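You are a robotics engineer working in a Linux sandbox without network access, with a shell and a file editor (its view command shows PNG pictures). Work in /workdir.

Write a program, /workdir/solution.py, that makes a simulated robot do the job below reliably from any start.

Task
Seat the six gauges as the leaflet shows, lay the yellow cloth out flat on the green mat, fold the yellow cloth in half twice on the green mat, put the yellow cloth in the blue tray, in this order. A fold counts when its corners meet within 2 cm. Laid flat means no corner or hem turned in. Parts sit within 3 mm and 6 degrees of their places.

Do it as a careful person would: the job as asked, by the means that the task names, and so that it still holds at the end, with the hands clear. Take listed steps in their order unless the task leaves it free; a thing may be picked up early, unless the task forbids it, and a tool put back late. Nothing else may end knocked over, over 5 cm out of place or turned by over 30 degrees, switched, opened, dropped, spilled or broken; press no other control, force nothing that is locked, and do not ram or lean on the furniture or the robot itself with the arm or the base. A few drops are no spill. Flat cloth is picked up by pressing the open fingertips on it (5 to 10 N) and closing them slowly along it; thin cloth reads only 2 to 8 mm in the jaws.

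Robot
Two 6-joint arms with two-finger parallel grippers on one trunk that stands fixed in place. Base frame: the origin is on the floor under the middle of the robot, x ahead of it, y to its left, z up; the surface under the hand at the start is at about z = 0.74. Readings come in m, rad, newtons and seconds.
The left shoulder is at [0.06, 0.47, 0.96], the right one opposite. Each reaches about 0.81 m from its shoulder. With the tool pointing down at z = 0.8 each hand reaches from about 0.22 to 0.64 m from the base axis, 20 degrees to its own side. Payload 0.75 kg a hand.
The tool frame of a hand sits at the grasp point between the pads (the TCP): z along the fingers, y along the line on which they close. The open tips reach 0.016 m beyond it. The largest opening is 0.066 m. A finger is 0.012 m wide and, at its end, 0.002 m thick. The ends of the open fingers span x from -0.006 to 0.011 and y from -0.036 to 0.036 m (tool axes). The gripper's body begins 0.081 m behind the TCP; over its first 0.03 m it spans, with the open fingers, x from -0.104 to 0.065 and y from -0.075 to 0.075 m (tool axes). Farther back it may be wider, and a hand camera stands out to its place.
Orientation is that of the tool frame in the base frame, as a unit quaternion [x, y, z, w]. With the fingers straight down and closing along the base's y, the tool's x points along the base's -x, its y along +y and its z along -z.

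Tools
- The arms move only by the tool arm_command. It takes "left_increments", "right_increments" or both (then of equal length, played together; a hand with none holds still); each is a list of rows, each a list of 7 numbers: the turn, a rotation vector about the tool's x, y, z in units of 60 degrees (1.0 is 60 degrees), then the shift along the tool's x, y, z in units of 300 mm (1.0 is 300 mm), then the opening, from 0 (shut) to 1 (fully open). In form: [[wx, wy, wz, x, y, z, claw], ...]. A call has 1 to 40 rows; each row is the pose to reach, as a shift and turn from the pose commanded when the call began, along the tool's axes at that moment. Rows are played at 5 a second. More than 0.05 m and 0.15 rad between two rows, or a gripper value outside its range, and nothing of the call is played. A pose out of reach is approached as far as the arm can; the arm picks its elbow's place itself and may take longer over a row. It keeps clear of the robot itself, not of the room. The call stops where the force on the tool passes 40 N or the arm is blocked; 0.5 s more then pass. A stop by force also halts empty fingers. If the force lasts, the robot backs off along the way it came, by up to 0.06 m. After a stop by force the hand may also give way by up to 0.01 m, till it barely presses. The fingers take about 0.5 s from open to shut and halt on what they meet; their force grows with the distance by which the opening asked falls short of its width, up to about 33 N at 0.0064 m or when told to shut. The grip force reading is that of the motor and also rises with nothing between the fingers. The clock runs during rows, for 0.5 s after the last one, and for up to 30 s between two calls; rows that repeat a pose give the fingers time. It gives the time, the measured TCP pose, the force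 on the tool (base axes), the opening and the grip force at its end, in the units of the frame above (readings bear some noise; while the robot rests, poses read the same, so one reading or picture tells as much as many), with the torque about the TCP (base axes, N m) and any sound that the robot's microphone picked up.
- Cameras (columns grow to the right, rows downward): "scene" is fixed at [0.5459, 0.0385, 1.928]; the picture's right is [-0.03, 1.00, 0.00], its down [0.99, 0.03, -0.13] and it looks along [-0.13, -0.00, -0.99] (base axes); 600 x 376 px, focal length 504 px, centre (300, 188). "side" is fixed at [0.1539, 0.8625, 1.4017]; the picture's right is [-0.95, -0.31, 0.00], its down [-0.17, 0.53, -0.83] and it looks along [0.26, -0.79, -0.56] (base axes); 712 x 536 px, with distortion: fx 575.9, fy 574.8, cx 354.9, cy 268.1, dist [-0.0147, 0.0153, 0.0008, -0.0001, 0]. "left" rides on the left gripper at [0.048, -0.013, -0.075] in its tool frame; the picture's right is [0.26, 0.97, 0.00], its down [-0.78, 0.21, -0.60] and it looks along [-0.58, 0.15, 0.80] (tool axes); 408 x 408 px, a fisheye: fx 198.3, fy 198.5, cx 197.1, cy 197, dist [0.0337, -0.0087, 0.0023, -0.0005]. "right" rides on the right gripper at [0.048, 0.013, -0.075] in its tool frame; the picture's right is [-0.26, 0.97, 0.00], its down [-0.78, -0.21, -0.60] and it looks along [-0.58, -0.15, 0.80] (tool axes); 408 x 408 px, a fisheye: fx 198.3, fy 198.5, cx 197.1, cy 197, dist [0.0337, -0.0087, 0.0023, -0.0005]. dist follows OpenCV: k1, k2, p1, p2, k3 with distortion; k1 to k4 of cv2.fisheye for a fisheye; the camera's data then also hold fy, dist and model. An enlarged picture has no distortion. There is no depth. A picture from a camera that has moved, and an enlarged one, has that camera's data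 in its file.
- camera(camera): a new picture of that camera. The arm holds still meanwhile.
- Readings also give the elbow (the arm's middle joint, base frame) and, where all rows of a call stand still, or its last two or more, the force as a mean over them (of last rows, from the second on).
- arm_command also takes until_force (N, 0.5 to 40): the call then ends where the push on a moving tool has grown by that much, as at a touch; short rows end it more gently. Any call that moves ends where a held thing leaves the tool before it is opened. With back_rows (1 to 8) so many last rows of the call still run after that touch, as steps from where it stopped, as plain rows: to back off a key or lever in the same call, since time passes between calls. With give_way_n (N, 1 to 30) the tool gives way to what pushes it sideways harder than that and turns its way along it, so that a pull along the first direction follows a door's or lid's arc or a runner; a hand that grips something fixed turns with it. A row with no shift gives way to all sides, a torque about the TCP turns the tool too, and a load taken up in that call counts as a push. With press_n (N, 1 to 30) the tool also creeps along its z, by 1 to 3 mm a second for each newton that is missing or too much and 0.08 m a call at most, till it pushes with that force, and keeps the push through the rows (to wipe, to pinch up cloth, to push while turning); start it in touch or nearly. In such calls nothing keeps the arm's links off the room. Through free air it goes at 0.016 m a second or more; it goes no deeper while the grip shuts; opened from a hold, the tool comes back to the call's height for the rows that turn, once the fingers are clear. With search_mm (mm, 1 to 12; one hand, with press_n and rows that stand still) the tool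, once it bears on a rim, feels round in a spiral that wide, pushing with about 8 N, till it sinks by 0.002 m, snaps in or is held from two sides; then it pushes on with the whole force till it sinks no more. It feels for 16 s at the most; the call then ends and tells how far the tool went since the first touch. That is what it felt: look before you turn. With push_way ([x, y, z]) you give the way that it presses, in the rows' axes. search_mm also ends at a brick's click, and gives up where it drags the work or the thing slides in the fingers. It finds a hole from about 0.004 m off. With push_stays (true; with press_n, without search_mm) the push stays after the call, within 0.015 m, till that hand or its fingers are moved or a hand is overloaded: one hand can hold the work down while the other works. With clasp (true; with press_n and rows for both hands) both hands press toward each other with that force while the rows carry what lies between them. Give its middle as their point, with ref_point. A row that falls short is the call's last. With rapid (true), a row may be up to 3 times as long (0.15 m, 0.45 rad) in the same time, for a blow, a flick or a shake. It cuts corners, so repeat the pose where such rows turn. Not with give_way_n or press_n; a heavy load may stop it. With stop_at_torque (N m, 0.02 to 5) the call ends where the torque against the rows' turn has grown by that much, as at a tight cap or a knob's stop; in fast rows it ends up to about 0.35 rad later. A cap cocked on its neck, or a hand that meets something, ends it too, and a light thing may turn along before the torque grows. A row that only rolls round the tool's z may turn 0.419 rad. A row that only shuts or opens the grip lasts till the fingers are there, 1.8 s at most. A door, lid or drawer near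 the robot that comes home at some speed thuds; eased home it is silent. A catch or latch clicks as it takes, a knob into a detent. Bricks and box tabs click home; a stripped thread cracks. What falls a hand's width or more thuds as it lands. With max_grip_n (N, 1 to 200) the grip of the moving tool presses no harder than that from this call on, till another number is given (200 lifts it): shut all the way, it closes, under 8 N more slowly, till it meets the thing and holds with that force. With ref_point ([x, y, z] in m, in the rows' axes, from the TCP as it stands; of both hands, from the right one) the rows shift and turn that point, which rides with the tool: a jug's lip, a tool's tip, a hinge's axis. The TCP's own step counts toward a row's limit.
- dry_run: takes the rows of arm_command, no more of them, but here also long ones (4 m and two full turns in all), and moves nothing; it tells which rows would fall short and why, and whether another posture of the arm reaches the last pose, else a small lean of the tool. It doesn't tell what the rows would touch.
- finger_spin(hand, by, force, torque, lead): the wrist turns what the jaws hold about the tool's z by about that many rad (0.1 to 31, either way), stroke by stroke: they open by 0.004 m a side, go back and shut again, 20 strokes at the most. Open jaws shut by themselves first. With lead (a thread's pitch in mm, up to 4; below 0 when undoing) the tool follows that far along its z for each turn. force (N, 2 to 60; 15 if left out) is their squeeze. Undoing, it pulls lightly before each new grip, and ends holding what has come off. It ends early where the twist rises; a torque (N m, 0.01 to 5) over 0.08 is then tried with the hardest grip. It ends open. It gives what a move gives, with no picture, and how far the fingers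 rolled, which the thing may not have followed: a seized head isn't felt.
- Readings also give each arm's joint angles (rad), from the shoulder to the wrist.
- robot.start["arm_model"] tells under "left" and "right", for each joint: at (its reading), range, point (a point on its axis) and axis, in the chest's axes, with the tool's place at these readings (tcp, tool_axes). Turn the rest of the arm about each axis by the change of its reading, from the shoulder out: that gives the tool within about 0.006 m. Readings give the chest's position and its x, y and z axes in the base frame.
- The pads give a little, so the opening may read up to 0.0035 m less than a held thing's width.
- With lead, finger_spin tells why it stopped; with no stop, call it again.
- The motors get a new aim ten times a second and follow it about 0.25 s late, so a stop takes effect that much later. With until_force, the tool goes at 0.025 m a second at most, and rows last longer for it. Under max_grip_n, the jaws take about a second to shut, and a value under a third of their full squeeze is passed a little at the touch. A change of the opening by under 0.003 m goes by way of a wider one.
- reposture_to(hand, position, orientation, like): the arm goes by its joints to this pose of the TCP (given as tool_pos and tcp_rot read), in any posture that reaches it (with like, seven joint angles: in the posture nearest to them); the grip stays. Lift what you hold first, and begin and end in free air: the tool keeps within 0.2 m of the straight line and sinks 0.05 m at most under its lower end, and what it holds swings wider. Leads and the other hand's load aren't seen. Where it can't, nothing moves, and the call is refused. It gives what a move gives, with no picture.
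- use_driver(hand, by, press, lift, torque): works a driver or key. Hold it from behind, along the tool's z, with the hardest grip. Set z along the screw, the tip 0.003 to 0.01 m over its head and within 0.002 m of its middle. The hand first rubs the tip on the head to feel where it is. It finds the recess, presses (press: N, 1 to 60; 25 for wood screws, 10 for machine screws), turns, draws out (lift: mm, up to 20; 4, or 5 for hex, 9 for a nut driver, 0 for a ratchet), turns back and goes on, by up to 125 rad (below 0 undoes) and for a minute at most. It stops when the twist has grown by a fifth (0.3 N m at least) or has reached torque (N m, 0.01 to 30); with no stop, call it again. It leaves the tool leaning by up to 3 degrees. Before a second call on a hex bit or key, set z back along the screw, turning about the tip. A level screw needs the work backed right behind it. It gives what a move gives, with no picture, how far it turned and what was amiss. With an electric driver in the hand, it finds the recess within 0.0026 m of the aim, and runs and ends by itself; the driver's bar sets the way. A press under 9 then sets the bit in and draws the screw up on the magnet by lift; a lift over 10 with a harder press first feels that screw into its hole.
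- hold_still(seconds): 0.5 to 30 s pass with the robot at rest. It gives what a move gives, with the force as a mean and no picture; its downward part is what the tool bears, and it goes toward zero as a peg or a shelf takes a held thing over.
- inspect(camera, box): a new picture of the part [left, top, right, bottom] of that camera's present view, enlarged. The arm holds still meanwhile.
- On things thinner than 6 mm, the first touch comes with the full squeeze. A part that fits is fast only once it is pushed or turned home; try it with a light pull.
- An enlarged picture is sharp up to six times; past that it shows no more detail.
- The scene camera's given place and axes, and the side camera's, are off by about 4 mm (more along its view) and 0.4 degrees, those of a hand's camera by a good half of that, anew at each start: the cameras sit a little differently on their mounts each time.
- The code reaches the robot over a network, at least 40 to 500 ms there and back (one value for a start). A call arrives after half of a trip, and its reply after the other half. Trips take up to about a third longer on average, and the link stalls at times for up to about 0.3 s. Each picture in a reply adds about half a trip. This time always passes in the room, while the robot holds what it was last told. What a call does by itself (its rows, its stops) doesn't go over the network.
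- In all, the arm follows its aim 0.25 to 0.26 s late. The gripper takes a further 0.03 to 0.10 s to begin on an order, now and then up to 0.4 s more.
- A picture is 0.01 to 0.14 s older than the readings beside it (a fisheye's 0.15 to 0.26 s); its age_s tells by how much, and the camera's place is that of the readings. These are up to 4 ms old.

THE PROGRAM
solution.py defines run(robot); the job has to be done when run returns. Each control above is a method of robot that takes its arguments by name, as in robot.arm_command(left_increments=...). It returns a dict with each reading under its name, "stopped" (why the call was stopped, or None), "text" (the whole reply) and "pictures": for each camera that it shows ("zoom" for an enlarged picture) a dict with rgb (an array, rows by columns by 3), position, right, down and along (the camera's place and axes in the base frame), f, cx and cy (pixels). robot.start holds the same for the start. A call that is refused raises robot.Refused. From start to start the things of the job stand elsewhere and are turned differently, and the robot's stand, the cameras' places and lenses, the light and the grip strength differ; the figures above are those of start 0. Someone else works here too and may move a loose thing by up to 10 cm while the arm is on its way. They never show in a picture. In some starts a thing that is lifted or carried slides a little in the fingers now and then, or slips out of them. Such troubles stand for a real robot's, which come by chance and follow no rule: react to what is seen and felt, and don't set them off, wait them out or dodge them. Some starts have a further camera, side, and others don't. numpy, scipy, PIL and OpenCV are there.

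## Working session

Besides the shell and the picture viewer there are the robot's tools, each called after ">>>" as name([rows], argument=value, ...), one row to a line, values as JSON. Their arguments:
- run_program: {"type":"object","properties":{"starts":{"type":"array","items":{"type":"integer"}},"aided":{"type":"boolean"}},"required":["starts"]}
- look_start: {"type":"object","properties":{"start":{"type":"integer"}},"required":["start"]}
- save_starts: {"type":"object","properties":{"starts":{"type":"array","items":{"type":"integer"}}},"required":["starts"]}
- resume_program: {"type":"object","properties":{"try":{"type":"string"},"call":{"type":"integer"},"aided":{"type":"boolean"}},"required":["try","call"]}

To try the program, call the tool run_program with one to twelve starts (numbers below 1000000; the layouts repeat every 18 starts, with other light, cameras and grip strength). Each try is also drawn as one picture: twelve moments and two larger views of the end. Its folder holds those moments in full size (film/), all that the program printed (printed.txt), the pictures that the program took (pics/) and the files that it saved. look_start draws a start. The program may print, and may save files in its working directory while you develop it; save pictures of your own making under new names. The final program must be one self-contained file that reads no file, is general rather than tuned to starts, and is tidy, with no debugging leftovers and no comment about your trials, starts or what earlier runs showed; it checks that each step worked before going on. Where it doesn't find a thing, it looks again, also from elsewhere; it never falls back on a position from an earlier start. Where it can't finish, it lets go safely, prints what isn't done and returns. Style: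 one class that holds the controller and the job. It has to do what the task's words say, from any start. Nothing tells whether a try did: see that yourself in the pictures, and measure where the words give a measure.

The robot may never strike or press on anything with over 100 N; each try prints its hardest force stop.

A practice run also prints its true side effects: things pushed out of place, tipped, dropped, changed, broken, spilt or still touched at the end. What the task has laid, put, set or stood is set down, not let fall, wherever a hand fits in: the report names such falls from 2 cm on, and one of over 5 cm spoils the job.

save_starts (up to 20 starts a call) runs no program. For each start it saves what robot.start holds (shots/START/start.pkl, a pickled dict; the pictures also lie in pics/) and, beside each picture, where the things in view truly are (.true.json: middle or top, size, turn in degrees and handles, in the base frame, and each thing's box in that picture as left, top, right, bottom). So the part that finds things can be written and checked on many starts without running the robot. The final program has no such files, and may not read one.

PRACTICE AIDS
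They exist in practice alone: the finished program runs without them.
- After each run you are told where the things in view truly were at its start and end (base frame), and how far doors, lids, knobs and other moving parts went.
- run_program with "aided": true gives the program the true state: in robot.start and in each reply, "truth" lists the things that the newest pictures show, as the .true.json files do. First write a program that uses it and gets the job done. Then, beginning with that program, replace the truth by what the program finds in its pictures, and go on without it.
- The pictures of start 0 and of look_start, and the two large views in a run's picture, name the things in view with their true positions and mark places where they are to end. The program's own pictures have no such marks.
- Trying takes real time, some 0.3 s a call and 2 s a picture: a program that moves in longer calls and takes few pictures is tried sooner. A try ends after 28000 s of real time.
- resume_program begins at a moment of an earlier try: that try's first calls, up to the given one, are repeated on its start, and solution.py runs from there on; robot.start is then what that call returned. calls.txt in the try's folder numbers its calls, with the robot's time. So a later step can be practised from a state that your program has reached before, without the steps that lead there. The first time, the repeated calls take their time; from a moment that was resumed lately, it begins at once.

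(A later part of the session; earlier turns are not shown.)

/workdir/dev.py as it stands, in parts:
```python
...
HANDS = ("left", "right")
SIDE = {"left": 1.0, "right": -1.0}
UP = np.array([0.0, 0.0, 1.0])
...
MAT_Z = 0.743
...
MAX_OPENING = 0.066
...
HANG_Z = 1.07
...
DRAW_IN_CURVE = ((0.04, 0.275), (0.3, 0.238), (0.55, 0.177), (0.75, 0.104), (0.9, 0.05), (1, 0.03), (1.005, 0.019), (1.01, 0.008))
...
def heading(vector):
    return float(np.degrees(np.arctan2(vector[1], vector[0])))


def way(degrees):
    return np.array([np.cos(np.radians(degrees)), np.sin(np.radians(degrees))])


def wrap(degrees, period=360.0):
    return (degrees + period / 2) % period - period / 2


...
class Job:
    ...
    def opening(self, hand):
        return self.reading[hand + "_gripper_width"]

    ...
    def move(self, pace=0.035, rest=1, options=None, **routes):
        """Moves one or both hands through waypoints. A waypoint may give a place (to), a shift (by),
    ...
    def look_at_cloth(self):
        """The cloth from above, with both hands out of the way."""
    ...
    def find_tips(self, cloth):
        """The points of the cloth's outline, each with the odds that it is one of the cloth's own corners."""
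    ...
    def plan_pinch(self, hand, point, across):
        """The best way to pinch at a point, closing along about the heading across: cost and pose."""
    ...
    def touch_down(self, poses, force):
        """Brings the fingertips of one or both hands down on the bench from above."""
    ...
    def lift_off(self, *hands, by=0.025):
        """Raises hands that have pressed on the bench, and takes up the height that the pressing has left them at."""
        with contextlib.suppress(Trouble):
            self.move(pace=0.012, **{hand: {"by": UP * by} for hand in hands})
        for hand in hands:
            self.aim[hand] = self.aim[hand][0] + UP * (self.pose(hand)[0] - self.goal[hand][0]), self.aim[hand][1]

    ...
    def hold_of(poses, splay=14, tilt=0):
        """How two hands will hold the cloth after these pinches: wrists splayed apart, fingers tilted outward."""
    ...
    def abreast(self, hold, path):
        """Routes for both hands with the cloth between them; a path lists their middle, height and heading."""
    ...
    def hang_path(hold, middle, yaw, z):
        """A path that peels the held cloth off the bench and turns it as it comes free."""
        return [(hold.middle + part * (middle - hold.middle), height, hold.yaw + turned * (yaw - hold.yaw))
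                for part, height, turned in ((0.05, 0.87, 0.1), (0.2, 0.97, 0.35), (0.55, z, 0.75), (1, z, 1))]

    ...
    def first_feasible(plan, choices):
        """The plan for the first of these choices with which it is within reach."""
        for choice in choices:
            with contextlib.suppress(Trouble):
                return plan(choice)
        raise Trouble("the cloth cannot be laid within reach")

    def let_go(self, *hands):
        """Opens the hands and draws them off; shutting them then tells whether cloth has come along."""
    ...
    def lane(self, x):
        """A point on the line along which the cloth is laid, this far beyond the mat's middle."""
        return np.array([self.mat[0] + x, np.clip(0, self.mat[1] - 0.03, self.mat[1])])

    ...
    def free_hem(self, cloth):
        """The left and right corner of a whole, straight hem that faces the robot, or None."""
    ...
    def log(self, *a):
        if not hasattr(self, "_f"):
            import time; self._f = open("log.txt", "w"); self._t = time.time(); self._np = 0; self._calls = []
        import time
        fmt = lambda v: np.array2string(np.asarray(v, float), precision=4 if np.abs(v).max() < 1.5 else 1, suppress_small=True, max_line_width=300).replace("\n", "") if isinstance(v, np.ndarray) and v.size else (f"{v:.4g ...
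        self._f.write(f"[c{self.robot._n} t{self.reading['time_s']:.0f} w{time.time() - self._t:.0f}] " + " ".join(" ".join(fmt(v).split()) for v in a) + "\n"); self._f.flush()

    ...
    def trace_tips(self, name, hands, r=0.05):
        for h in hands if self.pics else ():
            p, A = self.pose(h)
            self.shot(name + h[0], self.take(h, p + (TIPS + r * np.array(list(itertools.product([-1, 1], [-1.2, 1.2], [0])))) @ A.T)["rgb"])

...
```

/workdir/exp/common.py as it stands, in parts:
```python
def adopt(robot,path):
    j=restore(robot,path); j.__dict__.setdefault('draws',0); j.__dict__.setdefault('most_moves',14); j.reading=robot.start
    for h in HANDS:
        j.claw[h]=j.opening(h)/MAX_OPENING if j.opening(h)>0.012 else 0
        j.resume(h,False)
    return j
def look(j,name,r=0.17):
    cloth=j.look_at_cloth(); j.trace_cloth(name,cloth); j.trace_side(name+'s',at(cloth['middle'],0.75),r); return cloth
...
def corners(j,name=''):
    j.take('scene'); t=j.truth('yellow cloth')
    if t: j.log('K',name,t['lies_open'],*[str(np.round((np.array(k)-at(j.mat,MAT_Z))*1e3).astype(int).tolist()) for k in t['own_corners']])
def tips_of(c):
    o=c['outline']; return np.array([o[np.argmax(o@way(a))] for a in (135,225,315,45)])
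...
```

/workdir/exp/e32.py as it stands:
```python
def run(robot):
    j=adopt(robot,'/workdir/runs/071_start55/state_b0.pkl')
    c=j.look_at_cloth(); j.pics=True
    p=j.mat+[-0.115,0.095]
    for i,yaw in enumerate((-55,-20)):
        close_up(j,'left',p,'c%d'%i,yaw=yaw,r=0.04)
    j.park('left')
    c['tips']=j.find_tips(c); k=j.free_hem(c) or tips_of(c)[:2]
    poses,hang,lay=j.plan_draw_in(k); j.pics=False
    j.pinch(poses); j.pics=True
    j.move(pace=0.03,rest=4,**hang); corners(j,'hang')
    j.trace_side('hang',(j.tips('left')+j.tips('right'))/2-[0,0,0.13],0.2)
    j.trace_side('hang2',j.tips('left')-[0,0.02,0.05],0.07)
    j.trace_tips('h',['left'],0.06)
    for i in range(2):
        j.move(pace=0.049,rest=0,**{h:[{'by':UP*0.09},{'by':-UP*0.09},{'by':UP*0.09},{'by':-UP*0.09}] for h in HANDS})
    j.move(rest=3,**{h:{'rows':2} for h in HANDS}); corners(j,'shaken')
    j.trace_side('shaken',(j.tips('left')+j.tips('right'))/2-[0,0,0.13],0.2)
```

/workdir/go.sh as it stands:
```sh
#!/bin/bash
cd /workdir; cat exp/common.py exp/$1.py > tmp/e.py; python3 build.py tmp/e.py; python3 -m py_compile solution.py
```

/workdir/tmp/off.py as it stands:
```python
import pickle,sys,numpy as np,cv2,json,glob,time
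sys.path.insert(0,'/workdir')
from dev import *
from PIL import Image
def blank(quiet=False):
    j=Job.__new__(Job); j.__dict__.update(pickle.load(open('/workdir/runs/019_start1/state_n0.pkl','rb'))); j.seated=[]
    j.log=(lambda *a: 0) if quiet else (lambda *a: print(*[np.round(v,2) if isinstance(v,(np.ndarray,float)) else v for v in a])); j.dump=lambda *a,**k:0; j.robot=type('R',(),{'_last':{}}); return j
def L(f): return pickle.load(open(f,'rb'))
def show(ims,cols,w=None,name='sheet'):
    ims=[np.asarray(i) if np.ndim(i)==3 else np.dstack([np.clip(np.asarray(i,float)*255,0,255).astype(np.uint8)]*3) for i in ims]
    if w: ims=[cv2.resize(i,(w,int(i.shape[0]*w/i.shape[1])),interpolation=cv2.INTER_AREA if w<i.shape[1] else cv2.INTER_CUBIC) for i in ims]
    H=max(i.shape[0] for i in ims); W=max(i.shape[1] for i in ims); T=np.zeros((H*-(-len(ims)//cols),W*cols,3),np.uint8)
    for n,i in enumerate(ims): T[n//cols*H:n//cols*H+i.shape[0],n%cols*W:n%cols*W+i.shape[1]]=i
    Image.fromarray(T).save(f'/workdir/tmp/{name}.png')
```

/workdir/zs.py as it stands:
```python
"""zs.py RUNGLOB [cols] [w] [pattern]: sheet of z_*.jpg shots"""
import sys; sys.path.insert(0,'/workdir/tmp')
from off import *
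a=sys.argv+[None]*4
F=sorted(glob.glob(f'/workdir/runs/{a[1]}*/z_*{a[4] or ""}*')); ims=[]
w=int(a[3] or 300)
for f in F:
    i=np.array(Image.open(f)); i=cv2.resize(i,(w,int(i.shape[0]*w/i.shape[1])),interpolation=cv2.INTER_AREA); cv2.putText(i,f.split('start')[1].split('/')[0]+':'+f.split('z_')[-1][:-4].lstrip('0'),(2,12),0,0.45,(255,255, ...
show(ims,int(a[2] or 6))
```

>>> resume_program(try="071_start55", call=285, aided=true)

```text
start 55: the program crashed; ended at 504 s after 5 calls; force stops 0; side effects: none; picture: runs/073_start55/film.png
truly, at the start (base frame, m): green plug gauge middle [0.341, 0.231, 0.778], turned -74.0 degrees; orange plug gauge middle [0.33, 0.326, 0.778], turned -102.0 degrees; blue plug gauge middle [0.43, 0.564, 0.778], turned 67.0 degrees; black plug gauge middle [0.47, 0.445, 0.778], turned -1.0 degrees; small ring gauge middle [0.372, 0.417, 0.748], turned -155.0 degrees; large ring gauge middle [0.526, 0.507, 0.75], turned 5.0 degrees; yellow cloth middle [0.414, -0.378, 0.759], its own corners [[0.354, -0.329, 0.765], [0.393, -0.428, 0.742], [0.354, -0.422, 0.741], [0.449, -0.274, 0.741]], 19% lying open; green mat top [0.511, 0.02, 0.743], turned 90.0 degrees; cloth tray top [0.636, -0.315, 0.744], turned -90.0 degrees; gauge stand middle [0.586, 0.355, 0.762], turned -90.0 degrees; blue tray middle [0.636, -0.315, 0.755], turned -90.0 degrees
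truly, at the end (base frame, m): green plug gauge middle [0.614, 0.43, 0.792], turned 6.0 degrees; orange plug gauge middle [0.615, 0.382, 0.792], turned -141.0 degrees; blue plug gauge middle [0.616, 0.331, 0.792], turned 80.0 degrees; black plug gauge middle [0.617, 0.279, 0.792], turned -47.0 degrees; small ring gauge middle [0.56, 0.4, 0.778], turned -152.0 degrees; large ring gauge middle [0.561, 0.308, 0.78], turned -27.0 degrees; yellow cloth middle [0.483, -0.005, 0.747], its own corners [[0.637, -0.142, 0.749], [0.343, -0.148, 0.744], [0.365, 0.127, 0.769], [0.595, 0.148, 0.744]], 88% lying open; green mat top [0.511, 0.02, 0.743], turned 90.0 degrees; cloth tray top [0.636, -0.315, 0.744], turned -90.0 degrees; gauge stand middle [0.585, 0.353, 0.762], turned -89.0 degrees
Traceback (most recent call last):
  File "solution.py", line 1909, in run
    close_up(j,'left',p,'c%d'%i,yaw=yaw,r=0.04)
    ~~~~~~~~^^^^^^^^^^^^^^^^^^^^^^^^^^^^^^^^^^^
  File "solution.py", line 1857, in close_up
    j.reach_over(hand,pose['to'],pose['axes'],1.0)
    ~~~~~~~~~~~~^^^^^^^^^^^^^^^^^^^^^^^^^^^^^^^^^^
  File "solution.py", line 767, in reach_over
    self.move(**{hand: route + [{"to": place, "axes": axes, "claw": claw}]})
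    ~~~~~~~~~^^^^^^^^^^^^^^^^^^^^^^^^^^^^^^^^^^^^^^^^^^^^^^^^^^^^^^^^^^^^^^^
  File "solution.py", line 300, in move
    raise Trouble(f"the {hand} wrist would have to flip")
<run_path>.Trouble: the left wrist would have to flip
```

```bash
cd /workdir && sed -i 's/yaw=yaw,r=0.04/yaw=yaw,pitch=12,r=0.04/' exp/e32.py && ./go.sh e32
```

```text
(no output)
```

>>> resume_program(try="071_start55", call=285, aided=true)

```text
start 55: the program ran to its end; ended at 538 s after 28 calls; force stops 0; side effects: gauge cloth is still touched; picture: runs/074_start55/film.png
truly, at the start (base frame, m): green plug gauge middle [0.341, 0.231, 0.778], turned -74.0 degrees; orange plug gauge middle [0.33, 0.326, 0.778], turned -102.0 degrees; blue plug gauge middle [0.43, 0.564, 0.778], turned 67.0 degrees; black plug gauge middle [0.47, 0.445, 0.778], turned -1.0 degrees; small ring gauge middle [0.372, 0.417, 0.748], turned -155.0 degrees; large ring gauge middle [0.526, 0.507, 0.75], turned 5.0 degrees; yellow cloth middle [0.414, -0.378, 0.759], its own corners [[0.354, -0.329, 0.765], [0.393, -0.428, 0.742], [0.354, -0.422, 0.741], [0.449, -0.274, 0.741]], 19% lying open; green mat top [0.511, 0.02, 0.743], turned 90.0 degrees; cloth tray top [0.636, -0.315, 0.744], turned -90.0 degrees; gauge stand middle [0.586, 0.355, 0.762], turned -90.0 degrees; blue tray middle [0.636, -0.315, 0.755], turned -90.0 degrees
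truly, at the end (base frame, m): green plug gauge middle [0.614, 0.43, 0.792], turned 6.0 degrees; orange plug gauge middle [0.615, 0.382, 0.792], turned -141.0 degrees; blue plug gauge middle [0.616, 0.331, 0.792], turned 80.0 degrees; black plug gauge middle [0.617, 0.279, 0.792], turned -47.0 degrees; small ring gauge middle [0.56, 0.4, 0.778], turned -152.0 degrees; large ring gauge middle [0.561, 0.308, 0.78], turned -27.0 degrees; yellow cloth middle [0.69, 0.001, 0.964], its own corners [[0.699, -0.133, 0.815], [0.677, -0.147, 1.07], [0.665, 0.135, 1.076], [0.708, 0.153, 0.836]], 15% lying open; green mat top [0.511, 0.02, 0.743], turned 90.0 degrees; cloth tray top [0.636, -0.315, 0.744], turned -90.0 degrees; leaflet middle [0.856, 0.038, 0.873], turned -86.0 degrees; blue tray middle [0.636, -0.315, 0.755], turned -90.0 degrees; gauge stand middle [0.585, 0.353, 0.762], turned -89.0 degrees
```

```bash
cd /workdir && python3 zs.py 074 3 460; grep " K " runs/074_start55/log.txt
```

```text
[c19 t528 w70] K hang 0.17 [208, -153, 71] [171, -169, 324] [158, 109, 334] [206, 133, 96]
[c27 t538 w102] K shaken 0.16 [202, -158, 73] [169, -172, 327] [157, 110, 332] [199, 129, 93]
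```

View /workdir/tmp/sheet.png

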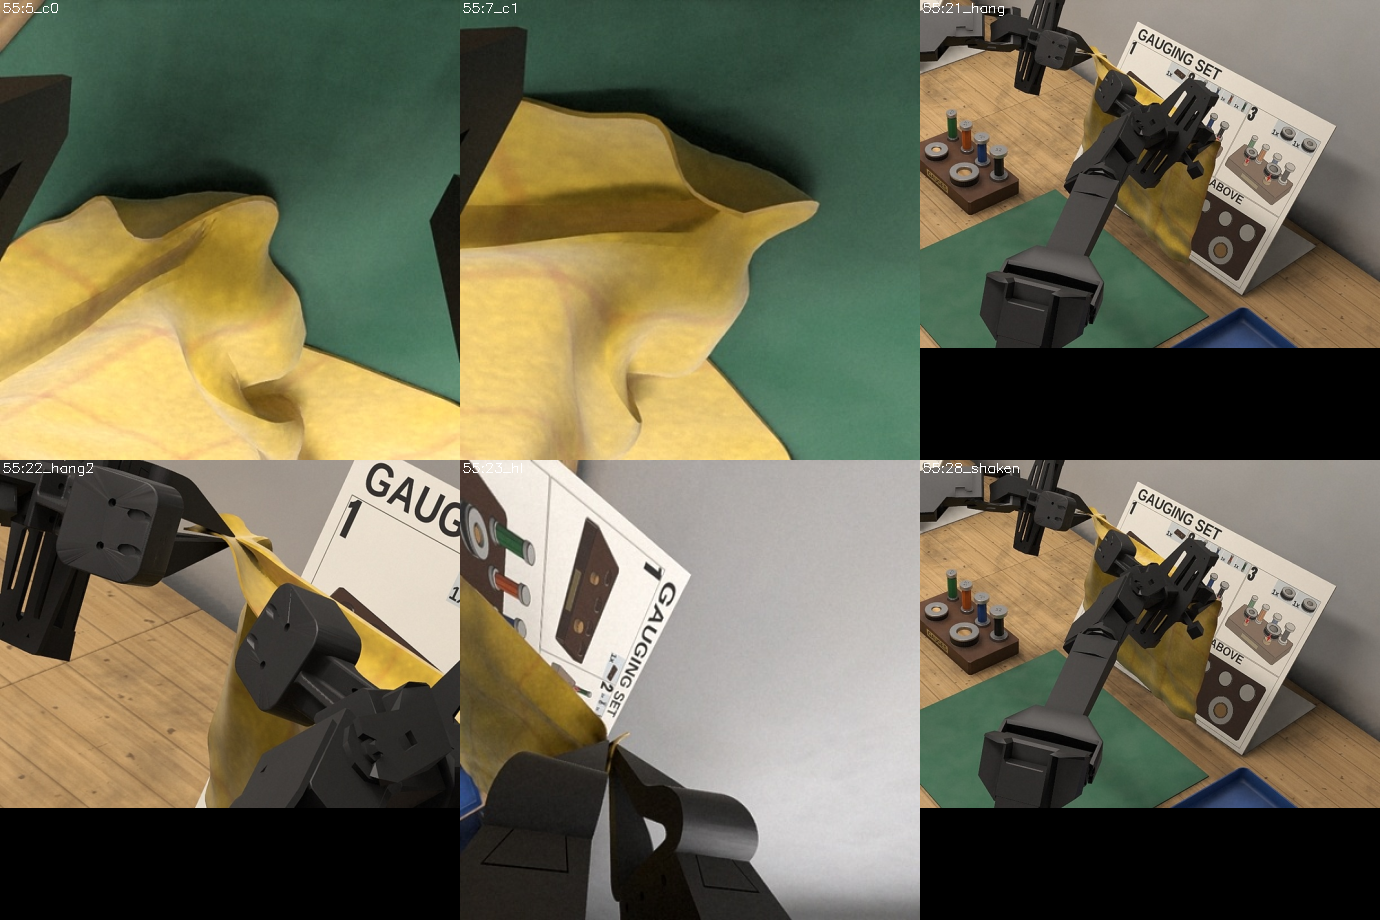

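```bash
cd /workdir && cat >> exp/common.py <<'EOF'
def soft_pinch(j,poses,ends,force=6.5,rows=6):
    j.touch_down(poses,force)
    j.move(rest=4,**{h:{'claw':ends[h]/MAX_OPENING,'rows':rows} for h in poses})
    j.lift_off(*poses); j.log('SP',*[(round(j.opening(h)*1e3,1),j.reading[h+'_finger_force']) for h in poses])
EOF
cat > exp/e33.py <<'EOF'
def run(robot):
    j=adopt(robot,'/workdir/runs/048_start54/state_flat.pkl')
    c=look(j,'a'); k=tips_of(c); j.pics=True; corners(j)
    def trial(name,pts,ends,op=0.05):
        poses={h:dict(j.plan_pinch(h,p,0)[1],claw=op/MAX_OPENING) for h,p in zip(HANDS,pts)}
        soft_pinch(j,poses,dict(zip(HANDS,ends)))
        j.move(rest=3,**{h:{'by':UP*0.05} for h in HANDS}); j.trace_tips(name+'up',HANDS,0.05); corners(j,name)
        j.move(pace=0.012,**{h:{'by':-UP*0.062} for h in HANDS})
        j.let_go(*HANDS); j.pics=False; c=look(j,name); j.pics=True; corners(j,name)
    Y=np.array([0,1.]); X=np.array([1.,0])
    trial('far',[k[3]-0.045*X-0.014*Y,k[2]-0.045*X+0.014*Y],(0.0032,0.0))
    trial('near',[k[0]+0.035*X-0.014*Y,k[1]+0.035*X+0.014*Y],(0.0,0.0032))
    trial('mid',[(k[0]+k[3])/2-0.014*Y,(k[1]+k[2])/2+0.014*Y],(0.0045,0.0025))
EOF
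./go.sh e33; grep -n "CLOTH\|STATE" runs/048_start54/log.txt | tail -3
```

```text
558:[c241 t395 w579] CLOTH n241 area 0.9489 rect [295.3 303. ] -3 mid [-0.0074 0.0053]
560:[c241 t395 w579] STATE n241
563:[c241 t395 w579] STATE flat
```

>>> resume_program(try="048_start54", call=241, aided=true)

```text
start 54: the program crashed; ended at 407 s after 10 calls; force stops 0; side effects: gauge cloth is still touched; picture: runs/075_start54/film.png
truly, at the start (base frame, m): green plug gauge middle [0.396, 0.455, 0.778], turned 117.0 degrees; orange plug gauge middle [0.448, 0.182, 0.778], turned -88.0 degrees; blue plug gauge middle [0.429, 0.287, 0.778], turned 132.0 degrees; black plug gauge middle [0.367, 0.279, 0.778], turned -102.0 degrees; small ring gauge middle [0.382, 0.208, 0.748], turned -111.0 degrees; large ring gauge middle [0.416, 0.368, 0.75], turned -20.0 degrees; yellow cloth middle [0.371, -0.418, 0.763], its own corners [[0.287, -0.414, 0.754], [0.326, -0.486, 0.742], [0.335, -0.471, 0.775], [0.435, -0.321, 0.741]], 20% lying open; green mat top [0.461, -0.03, 0.743], turned 90.0 degrees; cloth tray top [0.586, -0.365, 0.744], turned -90.0 degrees; gauge stand middle [0.536, 0.305, 0.762], turned -90.0 degrees; blue tray middle [0.586, -0.365, 0.755], turned -90.0 degrees; leaflet middle [0.784, -0.017, 0.873], turned -93.0 degrees
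truly, at the end (base frame, m): green plug gauge middle [0.562, 0.38, 0.792], turned 107.0 degrees; orange plug gauge middle [0.563, 0.332, 0.792], turned -66.0 degrees; blue plug gauge middle [0.564, 0.282, 0.792], turned 148.0 degrees; black plug gauge middle [0.565, 0.23, 0.792], turned -34.0 degrees; small ring gauge middle [0.508, 0.351, 0.778], turned -126.0 degrees; large ring gauge middle [0.51, 0.259, 0.78], turned 10.0 degrees; yellow cloth middle [0.464, -0.028, 0.745], its own corners [[0.331, 0.125, 0.75], [0.6, 0.101, 0.744], [0.578, -0.176, 0.744], [0.319, -0.17, 0.744]], 92% lying open; green mat top [0.461, -0.03, 0.743], turned 90.0 degrees; cloth tray top [0.586, -0.365, 0.744], turned -90.0 degrees; blue tray middle [0.586, -0.365, 0.755], turned -90.0 degrees; gauge stand middle [0.534, 0.304, 0.762], turned -89.0 degrees; leaflet middle [0.784, -0.017, 0.873], turned -93.0 degrees
Traceback (most recent call last):
  File "solution.py", line 1918, in run
    trial('far',[k[3]-0.045*X-0.014*Y,k[2]-0.045*X+0.014*Y],(0.0032,0.0))
    ~~~~~^^^^^^^^^^^^^^^^^^^^^^^^^^^^^^^^^^^^^^^^^^^^^^^^^^^^^^^^^^^^^^^^
  File "solution.py", line 1913, in trial
    soft_pinch(j,poses,dict(zip(HANDS,ends)))
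    ~~~~~~~~~~^^^^^^^^^^^^^^^^^^^^^^^^^^^^^^^
  File "solution.py", line 1906, in soft_pinch
    j.move(rest=4,**{h:{'claw':ends[h]/MAX_OPENING,'rows':rows} for h in poses})
    ~~~~~~^^^^^^^^^^^^^^^^^^^^^^^^^^^^^^^^^^^^^^^^^^^^^^^^^^^^^^^^^^^^^^^^^^^^^^
  File "solution.py", line 306, in move
    self.play(aims, rest, options or {})
    ~~~~~~~~~^^^^^^^^^^^^^^^^^^^^^^^^^^^
  File "solution.py", line 337, in play
    raise Trouble(self.reading["stopped"] or "a pose is out of reach")
<run_path>.Trouble: stopped in row 5 (right hand): the held thing left the tool; the commanded pose is now the measured one
```

```bash
cd /workdir && cat >> exp/common.py <<'EOF'
def soft_pinch(j,poses,ends,force=6.5,rows=6):
    j.touch_down(poses,force)
    try: j.move(rest=4,**{h:{'claw':ends[h]/MAX_OPENING,'rows':rows} for h in poses})
    except Trouble as t:
        j.log('T',t); j.claw.update({h:ends[h]/MAX_OPENING for h in poses})
        with contextlib.suppress(Trouble): j.move(rest=3,**{h:{'claw':ends[h]/MAX_OPENING} for h in poses})
    j.claw.update({h:ends[h]/MAX_OPENING for h in poses})
    j.lift_off(*poses); j.log('SP',*[(round(j.opening(h)*1e3,1),j.reading[h+'_finger_force']) for h in poses])
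    j.claw.update({h:ends[h]/MAX_OPENING for h in poses})
EOF
python3 - <<'EOF'
s=open('/workdir/exp/e33.py').read()
s=s.replace("        j.move(rest=3,**{h:{'by':UP*0.05} for h in HANDS}); j.trace","        with contextlib.suppress(Trouble): j.move(rest=3,**{h:{'by':UP*0.05} for h in HANDS})\n        j.trace")
s=s.replace("        j.move(pace=0.012,**{h:{'by':-UP*0.062} for h in HANDS})","        with contextlib.suppress(Trouble): j.move(pace=0.012,**{h:{'to':poses[h]['to']+UP*0.008} for h in HANDS})")
open('/workdir/exp/e33.py','w').write(s)
EOF
./go.sh e33
```

```text
(no output)
```

>>> resume_program(try="048_start54", call=241, aided=true)

```text
start 54: the program ran to its end; ended at 482 s after 62 calls; force stops 0; side effects: none; picture: runs/076_start54/film.png
truly, at the start (base frame, m): green plug gauge middle [0.396, 0.455, 0.778], turned 117.0 degrees; orange plug gauge middle [0.448, 0.182, 0.778], turned -88.0 degrees; blue plug gauge middle [0.429, 0.287, 0.778], turned 132.0 degrees; black plug gauge middle [0.367, 0.279, 0.778], turned -102.0 degrees; small ring gauge middle [0.382, 0.208, 0.748], turned -111.0 degrees; large ring gauge middle [0.416, 0.368, 0.75], turned -20.0 degrees; yellow cloth middle [0.371, -0.418, 0.763], its own corners [[0.287, -0.414, 0.754], [0.326, -0.486, 0.742], [0.335, -0.471, 0.775], [0.435, -0.321, 0.741]], 20% lying open; green mat top [0.461, -0.03, 0.743], turned 90.0 degrees; cloth tray top [0.586, -0.365, 0.744], turned -90.0 degrees; gauge stand middle [0.536, 0.305, 0.762], turned -90.0 degrees; blue tray middle [0.586, -0.365, 0.755], turned -90.0 degrees; leaflet middle [0.784, -0.017, 0.873], turned -93.0 degrees
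truly, at the end (base frame, m): green plug gauge middle [0.562, 0.38, 0.792], turned 107.0 degrees; orange plug gauge middle [0.563, 0.332, 0.792], turned -66.0 degrees; blue plug gauge middle [0.564, 0.282, 0.792], turned 148.0 degrees; black plug gauge middle [0.565, 0.23, 0.792], turned -34.0 degrees; small ring gauge middle [0.508, 0.351, 0.778], turned -126.0 degrees; large ring gauge middle [0.51, 0.259, 0.78], turned 10.0 degrees; yellow cloth middle [0.462, -0.025, 0.749], its own corners [[0.383, 0.13, 0.746], [0.581, 0.108, 0.744], [0.547, -0.186, 0.744], [0.368, -0.164, 0.745]], 67% lying open; green mat top [0.461, -0.03, 0.743], turned 90.0 degrees; cloth tray top [0.586, -0.365, 0.744], turned -90.0 degrees
```

```bash
cd /workdir && python3 zs.py 076 5 300; grep " K \| SP \| T " runs/076_start54/log.txt | cut -c1-200
```

```text
[c4 t395 w2] K  0.96 [-139, 158, 7] [155, 139, 1] [133, -135, 4] [-150, -134, 1]
[c10 t407 w27] T stopped in row 5 (right hand): the held thing left the tool; the commanded pose is now the measured one
[c12 t410 w37] SP (3.6, 0.2) (2.3, 26.9)
[c16 t412 w45] K far 0.78 [-100, 163, 7] [108, 140, 52] [97, -142, 47] [-123, -128, 1]
[c24 t427 w73] K far 0.81 [-99, 163, 7] [119, 141, 1] [98, -137, 1] [-121, -128, 1]
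[c31 t445 w103] SP (0.3, 0.1) (3.0, 1.8)
[c35 t446 w107] K near 0.84 [-114, 157, 5] [121, 137, 1] [100, -140, 1] [-115, -126, 56]
[c43 t456 w122] K near 0.85 [-115, 158, 4] [121, 137, 1] [100, -140, 1] [-119, -127, 1]
[c49 t466 w134] T stopped in row 3 (right hand): the held thing left the tool; the commanded pose is now the measured one
[c51 t470 w140] SP (3.6, 0.6) (2.3, 27.1)
[c55 t472 w146] K mid 0.68 [-76, 163, 4] [124, 141, 1] [100, -145, 1] [-89, -132, 1]
[c62 t482 w158] K mid 0.67 [-75, 163, 3] [123, 141, 1] [89, -153, 1] [-90, -131, 2]
```

View /workdir/tmp/sheet.png

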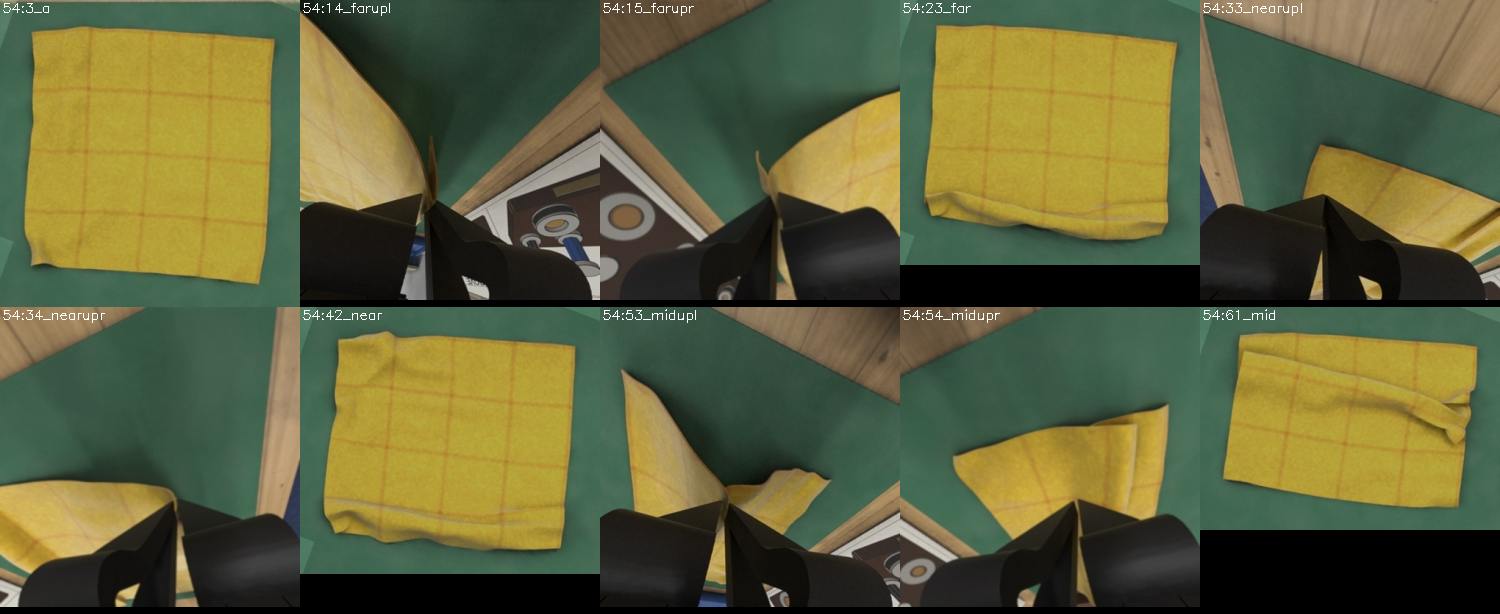

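```bash
cd /workdir && cat >> exp/common.py <<'EOF'
def soft_draw(j,k,gap=0.0034,depth=0.035,op=0.05,side=0.014,span=0.266,tilt=40,name='d'):
    yaw=wrap(heading(k[0]-k[1])-90)
    poses={h:dict(j.plan_pinch(h,c+(depth-op/2)*way(yaw)-SIDE[h]*side*way(yaw+90),yaw)[1],claw=op/MAX_OPENING) for h,c in zip(HANDS,k)}
    hold=j.hold_of(poses,0,tilt)._replace(span=span)
    def plan(far):
        start,end=j.lane(far),j.lane(max(-0.155,far-0.305,0.336-j.mat[0]))
        lay=[(start+gone*(end-start),MAT_Z+height,0) for gone,height in DRAW_IN_CURVE]
        return j.abreast(hold,j.hang_path(hold,start,0,HANG_Z)),j.abreast(hold,lay)
    hang,lay=j.first_feasible(plan,np.arange(0.17,0.08,-0.015))
    soft_pinch(j,poses,{h:gap for h in HANDS}); j.trace_tips(name+'p',HANDS,0.04)
    try:
        j.move(pace=0.03,rest=4,**hang); corners(j,'hang'); j.trace_tips(name+'h',HANDS,0.04)
        j.move(pace=0.02,**lay); corners(j,'laid')
    except Trouble as t: j.log('T',t)
    j.let_go(*HANDS)
EOF
cat > exp/e34.py <<'EOF'
def run(robot):
    j=adopt(robot,'/workdir/runs/065_start55/state_n251.pkl')
    c=look(j,'a')
    for i,d in enumerate((0.035,0.045,0.055)):
        c['tips']=j.find_tips(c); k=j.free_hem(c) or tips_of(c)[:2]; j.pics=True
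        soft_draw(j,k,depth=d,name='d%d'%i); j.pics=False
        c=look(j,'b%d'%i); corners(j)
EOF
./go.sh e34
```

```text
(no output)
```

>>> resume_program(try="065_start55", call=251, aided=true)

```text
start 55: the program crashed; ended at 538 s after 45 calls; force stops 0; side effects: none; picture: runs/077_start55/film.png
truly, at the start (base frame, m): green plug gauge middle [0.341, 0.231, 0.778], turned -74.0 degrees; orange plug gauge middle [0.33, 0.326, 0.778], turned -102.0 degrees; blue plug gauge middle [0.43, 0.564, 0.778], turned 67.0 degrees; black plug gauge middle [0.47, 0.445, 0.778], turned -1.0 degrees; small ring gauge middle [0.372, 0.417, 0.748], turned -155.0 degrees; large ring gauge middle [0.526, 0.507, 0.75], turned 5.0 degrees; yellow cloth middle [0.414, -0.378, 0.759], its own corners [[0.354, -0.329, 0.765], [0.393, -0.428, 0.742], [0.354, -0.422, 0.741], [0.449, -0.274, 0.741]], 19% lying open; green mat top [0.511, 0.02, 0.743], turned 90.0 degrees; cloth tray top [0.636, -0.315, 0.744], turned -90.0 degrees; gauge stand middle [0.586, 0.355, 0.762], turned -90.0 degrees; blue tray middle [0.636, -0.315, 0.755], turned -90.0 degrees
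truly, at the end (base frame, m): green plug gauge middle [0.614, 0.43, 0.792], turned 6.0 degrees; orange plug gauge middle [0.615, 0.382, 0.792], turned -141.0 degrees; blue plug gauge middle [0.616, 0.331, 0.792], turned 80.0 degrees; black plug gauge middle [0.617, 0.279, 0.792], turned -47.0 degrees; small ring gauge middle [0.56, 0.4, 0.778], turned -152.0 degrees; large ring gauge middle [0.561, 0.308, 0.78], turned -27.0 degrees; yellow cloth middle [0.549, 0.098, 0.757], its own corners [[0.616, 0.021, 0.749], [0.591, 0.1, 0.744], [0.35, 0.139, 0.751], [0.58, 0.165, 0.744]], 31% lying open; green mat top [0.511, 0.02, 0.743], turned 90.0 degrees; cloth tray top [0.636, -0.315, 0.744], turned -90.0 degrees
Traceback (most recent call last):
  File "solution.py", line 1937, in run
    soft_draw(j,k,depth=d,name='d%d'%i); j.pics=False
    ~~~~~~~~~^^^^^^^^^^^^^^^^^^^^^^^^^^
  File "solution.py", line 1925, in soft_draw
    hang,lay=j.first_feasible(plan,np.arange(0.17,0.08,-0.015))
             ~~~~~~~~~~~~~~~~^^^^^^^^^^^^^^^^^^^^^^^^^^^^^^^^^^
  File "solution.py", line 1449, in first_feasible
    raise Trouble("the cloth cannot be laid within reach")
<run_path>.Trouble: the cloth cannot be laid within reach
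```

```bash
cd /workdir && python3 zs.py 077 6 250; grep " K \| SP \| T \|  mv" runs/077_start55/log.txt | cut -c1-190 | head -24
```

```text
[c9 t480 w48] SP (2.6, 0.1) (10.9, 17.8)
[c13 t486 w71] K hang 0.15 [196, -193, 62] [155, -174, 323] [167, 108, 327] [200, 94, 42]
[c17 t492 w96] K laid 0.97 [131, -202, 3] [-148, -169, 17] [-135, 110, 10] [159, 92, 1]
[c24 t501 w111] K  0.98 [132, -201, 3] [-158, -172, 1] [-135, 113, 1] [159, 92, 1]
[c31 t516 w134] SP (3.6, 1.2) (4.0, 0.0)
[c35 t522 w155] K hang 0.16 [106, -4, 1] [113, 92, 70] [162, 119, 320] [149, 154, 82]
[c39 t529 w187] K laid 0.31 [108, -4, 6] [83, 75, 1] [-142, 123, 17] [72, 140, 1]
[c45 t537 w204] K  0.31 [108, -4, 6] [83, 75, 1] [-158, 114, 8] [72, 140, 1]
```

View /workdir/tmp/sheet.png

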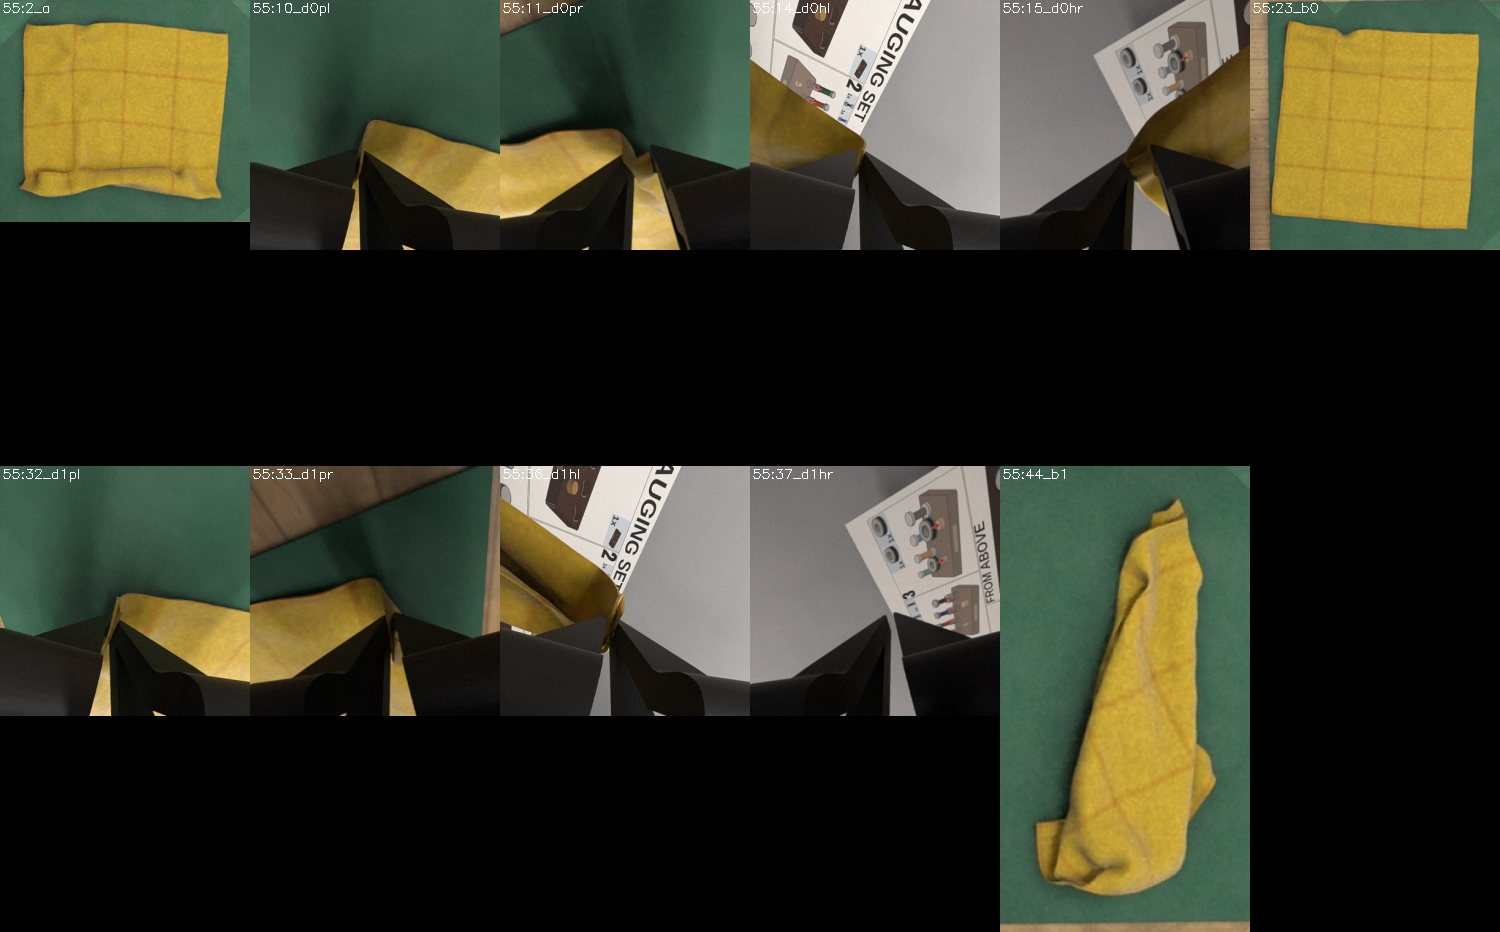

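```bash
cd /workdir && cat >> exp/common.py <<'EOF'
def soft_pinch(j,poses,ends,force=6.5,rows=6):
    j.touch_down(poses,force)
    def rd(n): j.log(n,*[(round(j.opening(h)*1e3,1),j.reading[h+'_finger_force']) for h in poses])
    with contextlib.suppress(Trouble): j.move(rest=1,**{h:{'claw':0.007/MAX_OPENING,'rows':rows} for h in poses})
    rd('s1')
    with contextlib.suppress(Trouble): j.move(rest=4,options={'max_grip_n':ends['left']},**{h:{'claw':0} for h in poses})
    j.claw.update({h:0 for h in poses}); rd('s2')
    j.lift_off(*poses); rd('SP')
EOF
cat > exp/e34.py <<'EOF'
def run(robot):
    j=adopt(robot,'/workdir/runs/065_start55/state_n251.pkl')
    c=j.look_at_cloth()
    for i,(d,g) in enumerate(((0.035,2),(0.04,2),(0.045,1),(0.035,4))):
        c['tips']=j.find_tips(c); k=j.free_hem(c) or tips_of(c)[:2]
        soft_draw(j,k,gap=g,depth=d,name='d%d'%i)
        c=look(j,'b%d'%i); corners(j)
        if c['area']<0.07: break
EOF
./go.sh e34
```

```text
(no output)
```

>>> resume_program(try="065_start55", call=251, aided=true)

```text
start 55: the program ran to its end; ended at 633 s after 78 calls; force stops 0; side effects: none; picture: runs/078_start55/film.png
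truly, at the start (base frame, m): green plug gauge middle [0.341, 0.231, 0.778], turned -74.0 degrees; orange plug gauge middle [0.33, 0.326, 0.778], turned -102.0 degrees; blue plug gauge middle [0.43, 0.564, 0.778], turned 67.0 degrees; black plug gauge middle [0.47, 0.445, 0.778], turned -1.0 degrees; small ring gauge middle [0.372, 0.417, 0.748], turned -155.0 degrees; large ring gauge middle [0.526, 0.507, 0.75], turned 5.0 degrees; yellow cloth middle [0.414, -0.378, 0.759], its own corners [[0.354, -0.329, 0.765], [0.393, -0.428, 0.742], [0.354, -0.422, 0.741], [0.449, -0.274, 0.741]], 19% lying open; green mat top [0.511, 0.02, 0.743], turned 90.0 degrees; cloth tray top [0.636, -0.315, 0.744], turned -90.0 degrees; gauge stand middle [0.586, 0.355, 0.762], turned -90.0 degrees; blue tray middle [0.636, -0.315, 0.755], turned -90.0 degrees
truly, at the end (base frame, m): green plug gauge middle [0.614, 0.43, 0.792], turned 6.0 degrees; orange plug gauge middle [0.615, 0.382, 0.792], turned -141.0 degrees; blue plug gauge middle [0.616, 0.331, 0.792], turned 80.0 degrees; black plug gauge middle [0.617, 0.279, 0.792], turned -47.0 degrees; small ring gauge middle [0.56, 0.4, 0.778], turned -152.0 degrees; large ring gauge middle [0.561, 0.308, 0.78], turned -27.0 degrees; yellow cloth middle [0.5, -0.009, 0.745], its own corners [[0.635, -0.164, 0.746], [0.36, -0.133, 0.744], [0.362, 0.142, 0.745], [0.656, 0.13, 0.744]], 98% lying open; green mat top [0.511, 0.02, 0.743], turned 90.0 degrees; cloth tray top [0.636, -0.315, 0.744], turned -90.0 degrees
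```

```bash
cd /workdir && python3 zs.py 078 4 340; grep " K  \| SP \| T \| s[12] " runs/078_start55/log.txt | cut -c1-190 | head -24
```

```text
[c8 t473 w21] s1 (10.6, 0.7) (6.6, 0.1)
[c9 t474 w24] s2 (2.3, 3.3) (5.6, 2.5)
[c10 t476 w27] SP (2.0, 2.7) (5.9, 2.1)
[c21 t498 w68] K  0.99 [138, -185, 4] [-133, -168, 1] [-142, 120, 1] [154, 108, 1]
[c27 t510 w84] s1 (39.3, 1.6) (39.3, 1.3)
[c28 t512 w87] s2 (39.3, 1.8) (36.0, 2.3)
[c29 t514 w89] SP (28.7, 0.0) (25.1, 0.0)
[c40 t535 w111] K  1 [136, -186, 3] [-138, -165, 1] [-144, 120, 1] [154, 108, 1]
[c46 t547 w125] s1 (38.3, 2.0) (46.9, 4.2)
[c47 t549 w129] s2 (38.0, 0.9) (35.6, 3.6)
[c48 t550 w131] SP (26.1, 0.2) (19.1, 0.0)
[c59 t572 w153] K  0.99 [131, -188, 3] [-143, -160, 1] [-144, 120, 1] [153, 106, 1]
[c65 t606 w205] s1 (35.6, 1.6) (39.3, 0.6)
[c66 t608 w209] s2 (22.4, 3.3) (27.4, 3.1)
[c67 t610 w210] SP (10.9, 0.1) (13.9, 0.0)
[c78 t632 w225] K  0.98 [127, -189, 3] [-148, -158, 1] [-146, 117, 2] [148, 105, 1]
```

View /workdir/tmp/sheet.png

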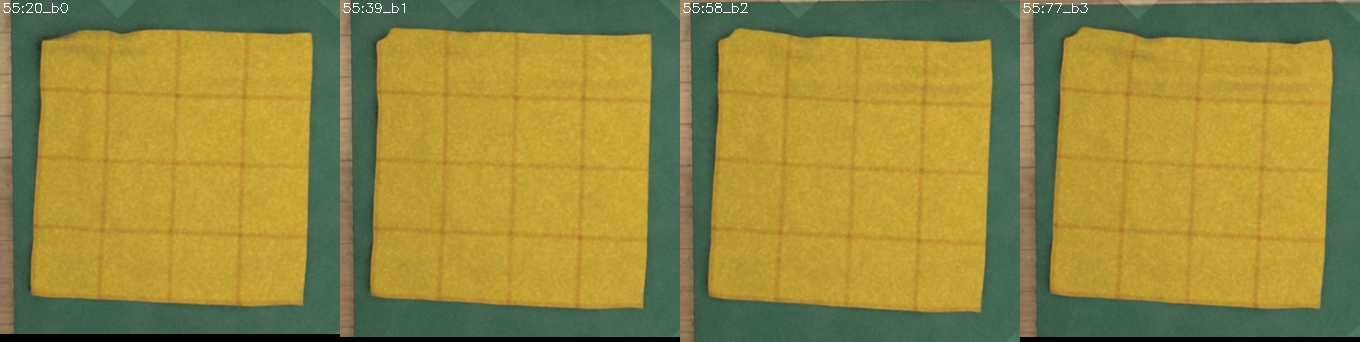

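```bash
cd /workdir && python3 - <<'EOF'
s=open('exp/common.py').read()
s=s.replace("j.move(rest=1,**{h:{'claw':0.007/MAX_OPENING,'rows':rows} for h in poses})","j.move(rest=1,options={'max_grip_n':200},**{h:{'claw':0.007/MAX_OPENING,'rows':rows} for h in poses})")
open('exp/common.py','w').write(s)
EOF
cat > exp/e34.py <<'EOF'
def run(robot):
    j=adopt(robot,'/workdir/runs/065_start55/state_n251.pkl')
    c=j.look_at_cloth()
    for i,(d,g) in enumerate(((0.04,2),(0.035,2),(0.045,2),(0.035,3),(0.03,2),(0.04,1))):
        c['tips']=j.find_tips(c); k=j.free_hem(c) or tips_of(c)[:2]
        soft_draw(j,k,gap=g,depth=d,name='d%d'%i)
        c=look(j,'b%d'%i); corners(j)
        if c['area']<0.07: break
EOF
./go.sh e34
```

```text
(no output)
```

>>> resume_program(try="065_start55", call=251, aided=true)

```text
start 55: the program ran to its end; ended at 652 s after 96 calls; force stops 0; side effects: none; picture: runs/079_start55/film.png
truly, at the start (base frame, m): green plug gauge middle [0.341, 0.231, 0.778], turned -74.0 degrees; orange plug gauge middle [0.33, 0.326, 0.778], turned -102.0 degrees; blue plug gauge middle [0.43, 0.564, 0.778], turned 67.0 degrees; black plug gauge middle [0.47, 0.445, 0.778], turned -1.0 degrees; small ring gauge middle [0.372, 0.417, 0.748], turned -155.0 degrees; large ring gauge middle [0.526, 0.507, 0.75], turned 5.0 degrees; yellow cloth middle [0.414, -0.378, 0.759], its own corners [[0.354, -0.329, 0.765], [0.393, -0.428, 0.742], [0.354, -0.422, 0.741], [0.449, -0.274, 0.741]], 19% lying open; green mat top [0.511, 0.02, 0.743], turned 90.0 degrees; cloth tray top [0.636, -0.315, 0.744], turned -90.0 degrees; gauge stand middle [0.586, 0.355, 0.762], turned -90.0 degrees; blue tray middle [0.636, -0.315, 0.755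], turned -90.0 degrees
truly, at the end (base frame, m): green plug gauge middle [0.614, 0.43, 0.792], turned 6.0 degrees; orange plug gauge middle [0.615, 0.382, 0.792], turned -141.0 degrees; blue plug gauge middle [0.616, 0.331, 0.792], turned 80.0 degrees; black plug gauge middle [0.617, 0.279, 0.792], turned -47.0 degrees; small ring gauge middle [0.56, 0.4, 0.778], turned -152.0 degrees; large ring gauge middle [0.561, 0.308, 0.78], turned -27.0 degrees; yellow cloth middle [0.455, -0.005, 0.746], its own corners [[0.583, -0.154, 0.745], [0.403, -0.152, 0.747], [0.414, 0.145, 0.745], [0.587, 0.139, 0.744]], 79% lying open; green mat top [0.511, 0.02, 0.743], turned 90.0 degrees; cloth tray top [0.636, -0.315, 0.744], turned -90.0 degrees
```

```bash
cd /workdir && python3 zs.py 079 6 250; grep " K  \| SP \| T \| s[12] " runs/079_start55/log.txt | cut -d']' -f2- | cut -c1-150 | paste - - - - | head -24
```

```text
 s1 (6.9, 5.6) (8.6, 10.8)	 s2 (7.6, 3.1) (8.6, 10.9)	 SP (2.0, 11.7) (8.6, 11.4)	 K  0.99 [129, -180, 3] [-164, -168, 1] [-152, 116, 1] [136, 115, 1]
 s1 (6.9, 0.1) (6.9, 0.0)	 s2 (3.0, 3.4) (3.0, 3.1)	 SP (3.0, 3.5) (3.0, 3.2)	 K  0.95 [132, -174, 2] [-144, -170, 1] [-146, 117, 1] [134, 120, 1]
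 s1 (6.6, 0.1) (6.3, 2.0)	 s2 (4.0, 3.4) (6.3, 1.3)	 SP (4.0, 3.4) (4.0, 3.9)	 K  0.83 [84, -180, 3] [-151, -172, 1] [-153, 117, 3] [89, 113, 1]
 s1 (12.5, 5.7) (11.6, 17.4)	 s2 (12.9, 3.2) (13.2, 2.7)	 SP (2.6, 16.7) (12.9, 2.3)	 K  0.84 [79, -181, 3] [-125, -175, 6] [-126, 121, 2] [84, 112, 1]
 s1 (5.9, 5.9) (5.0, 7.7)	 s2 (5.9, 2.9) (5.3, 2.8)	 SP (2.6, 3.1) (2.6, 3.6)	 K  0.79 [75, -179, 2] [-105, -177, 4] [-94, 120, 2] [79, 114, 1]
```

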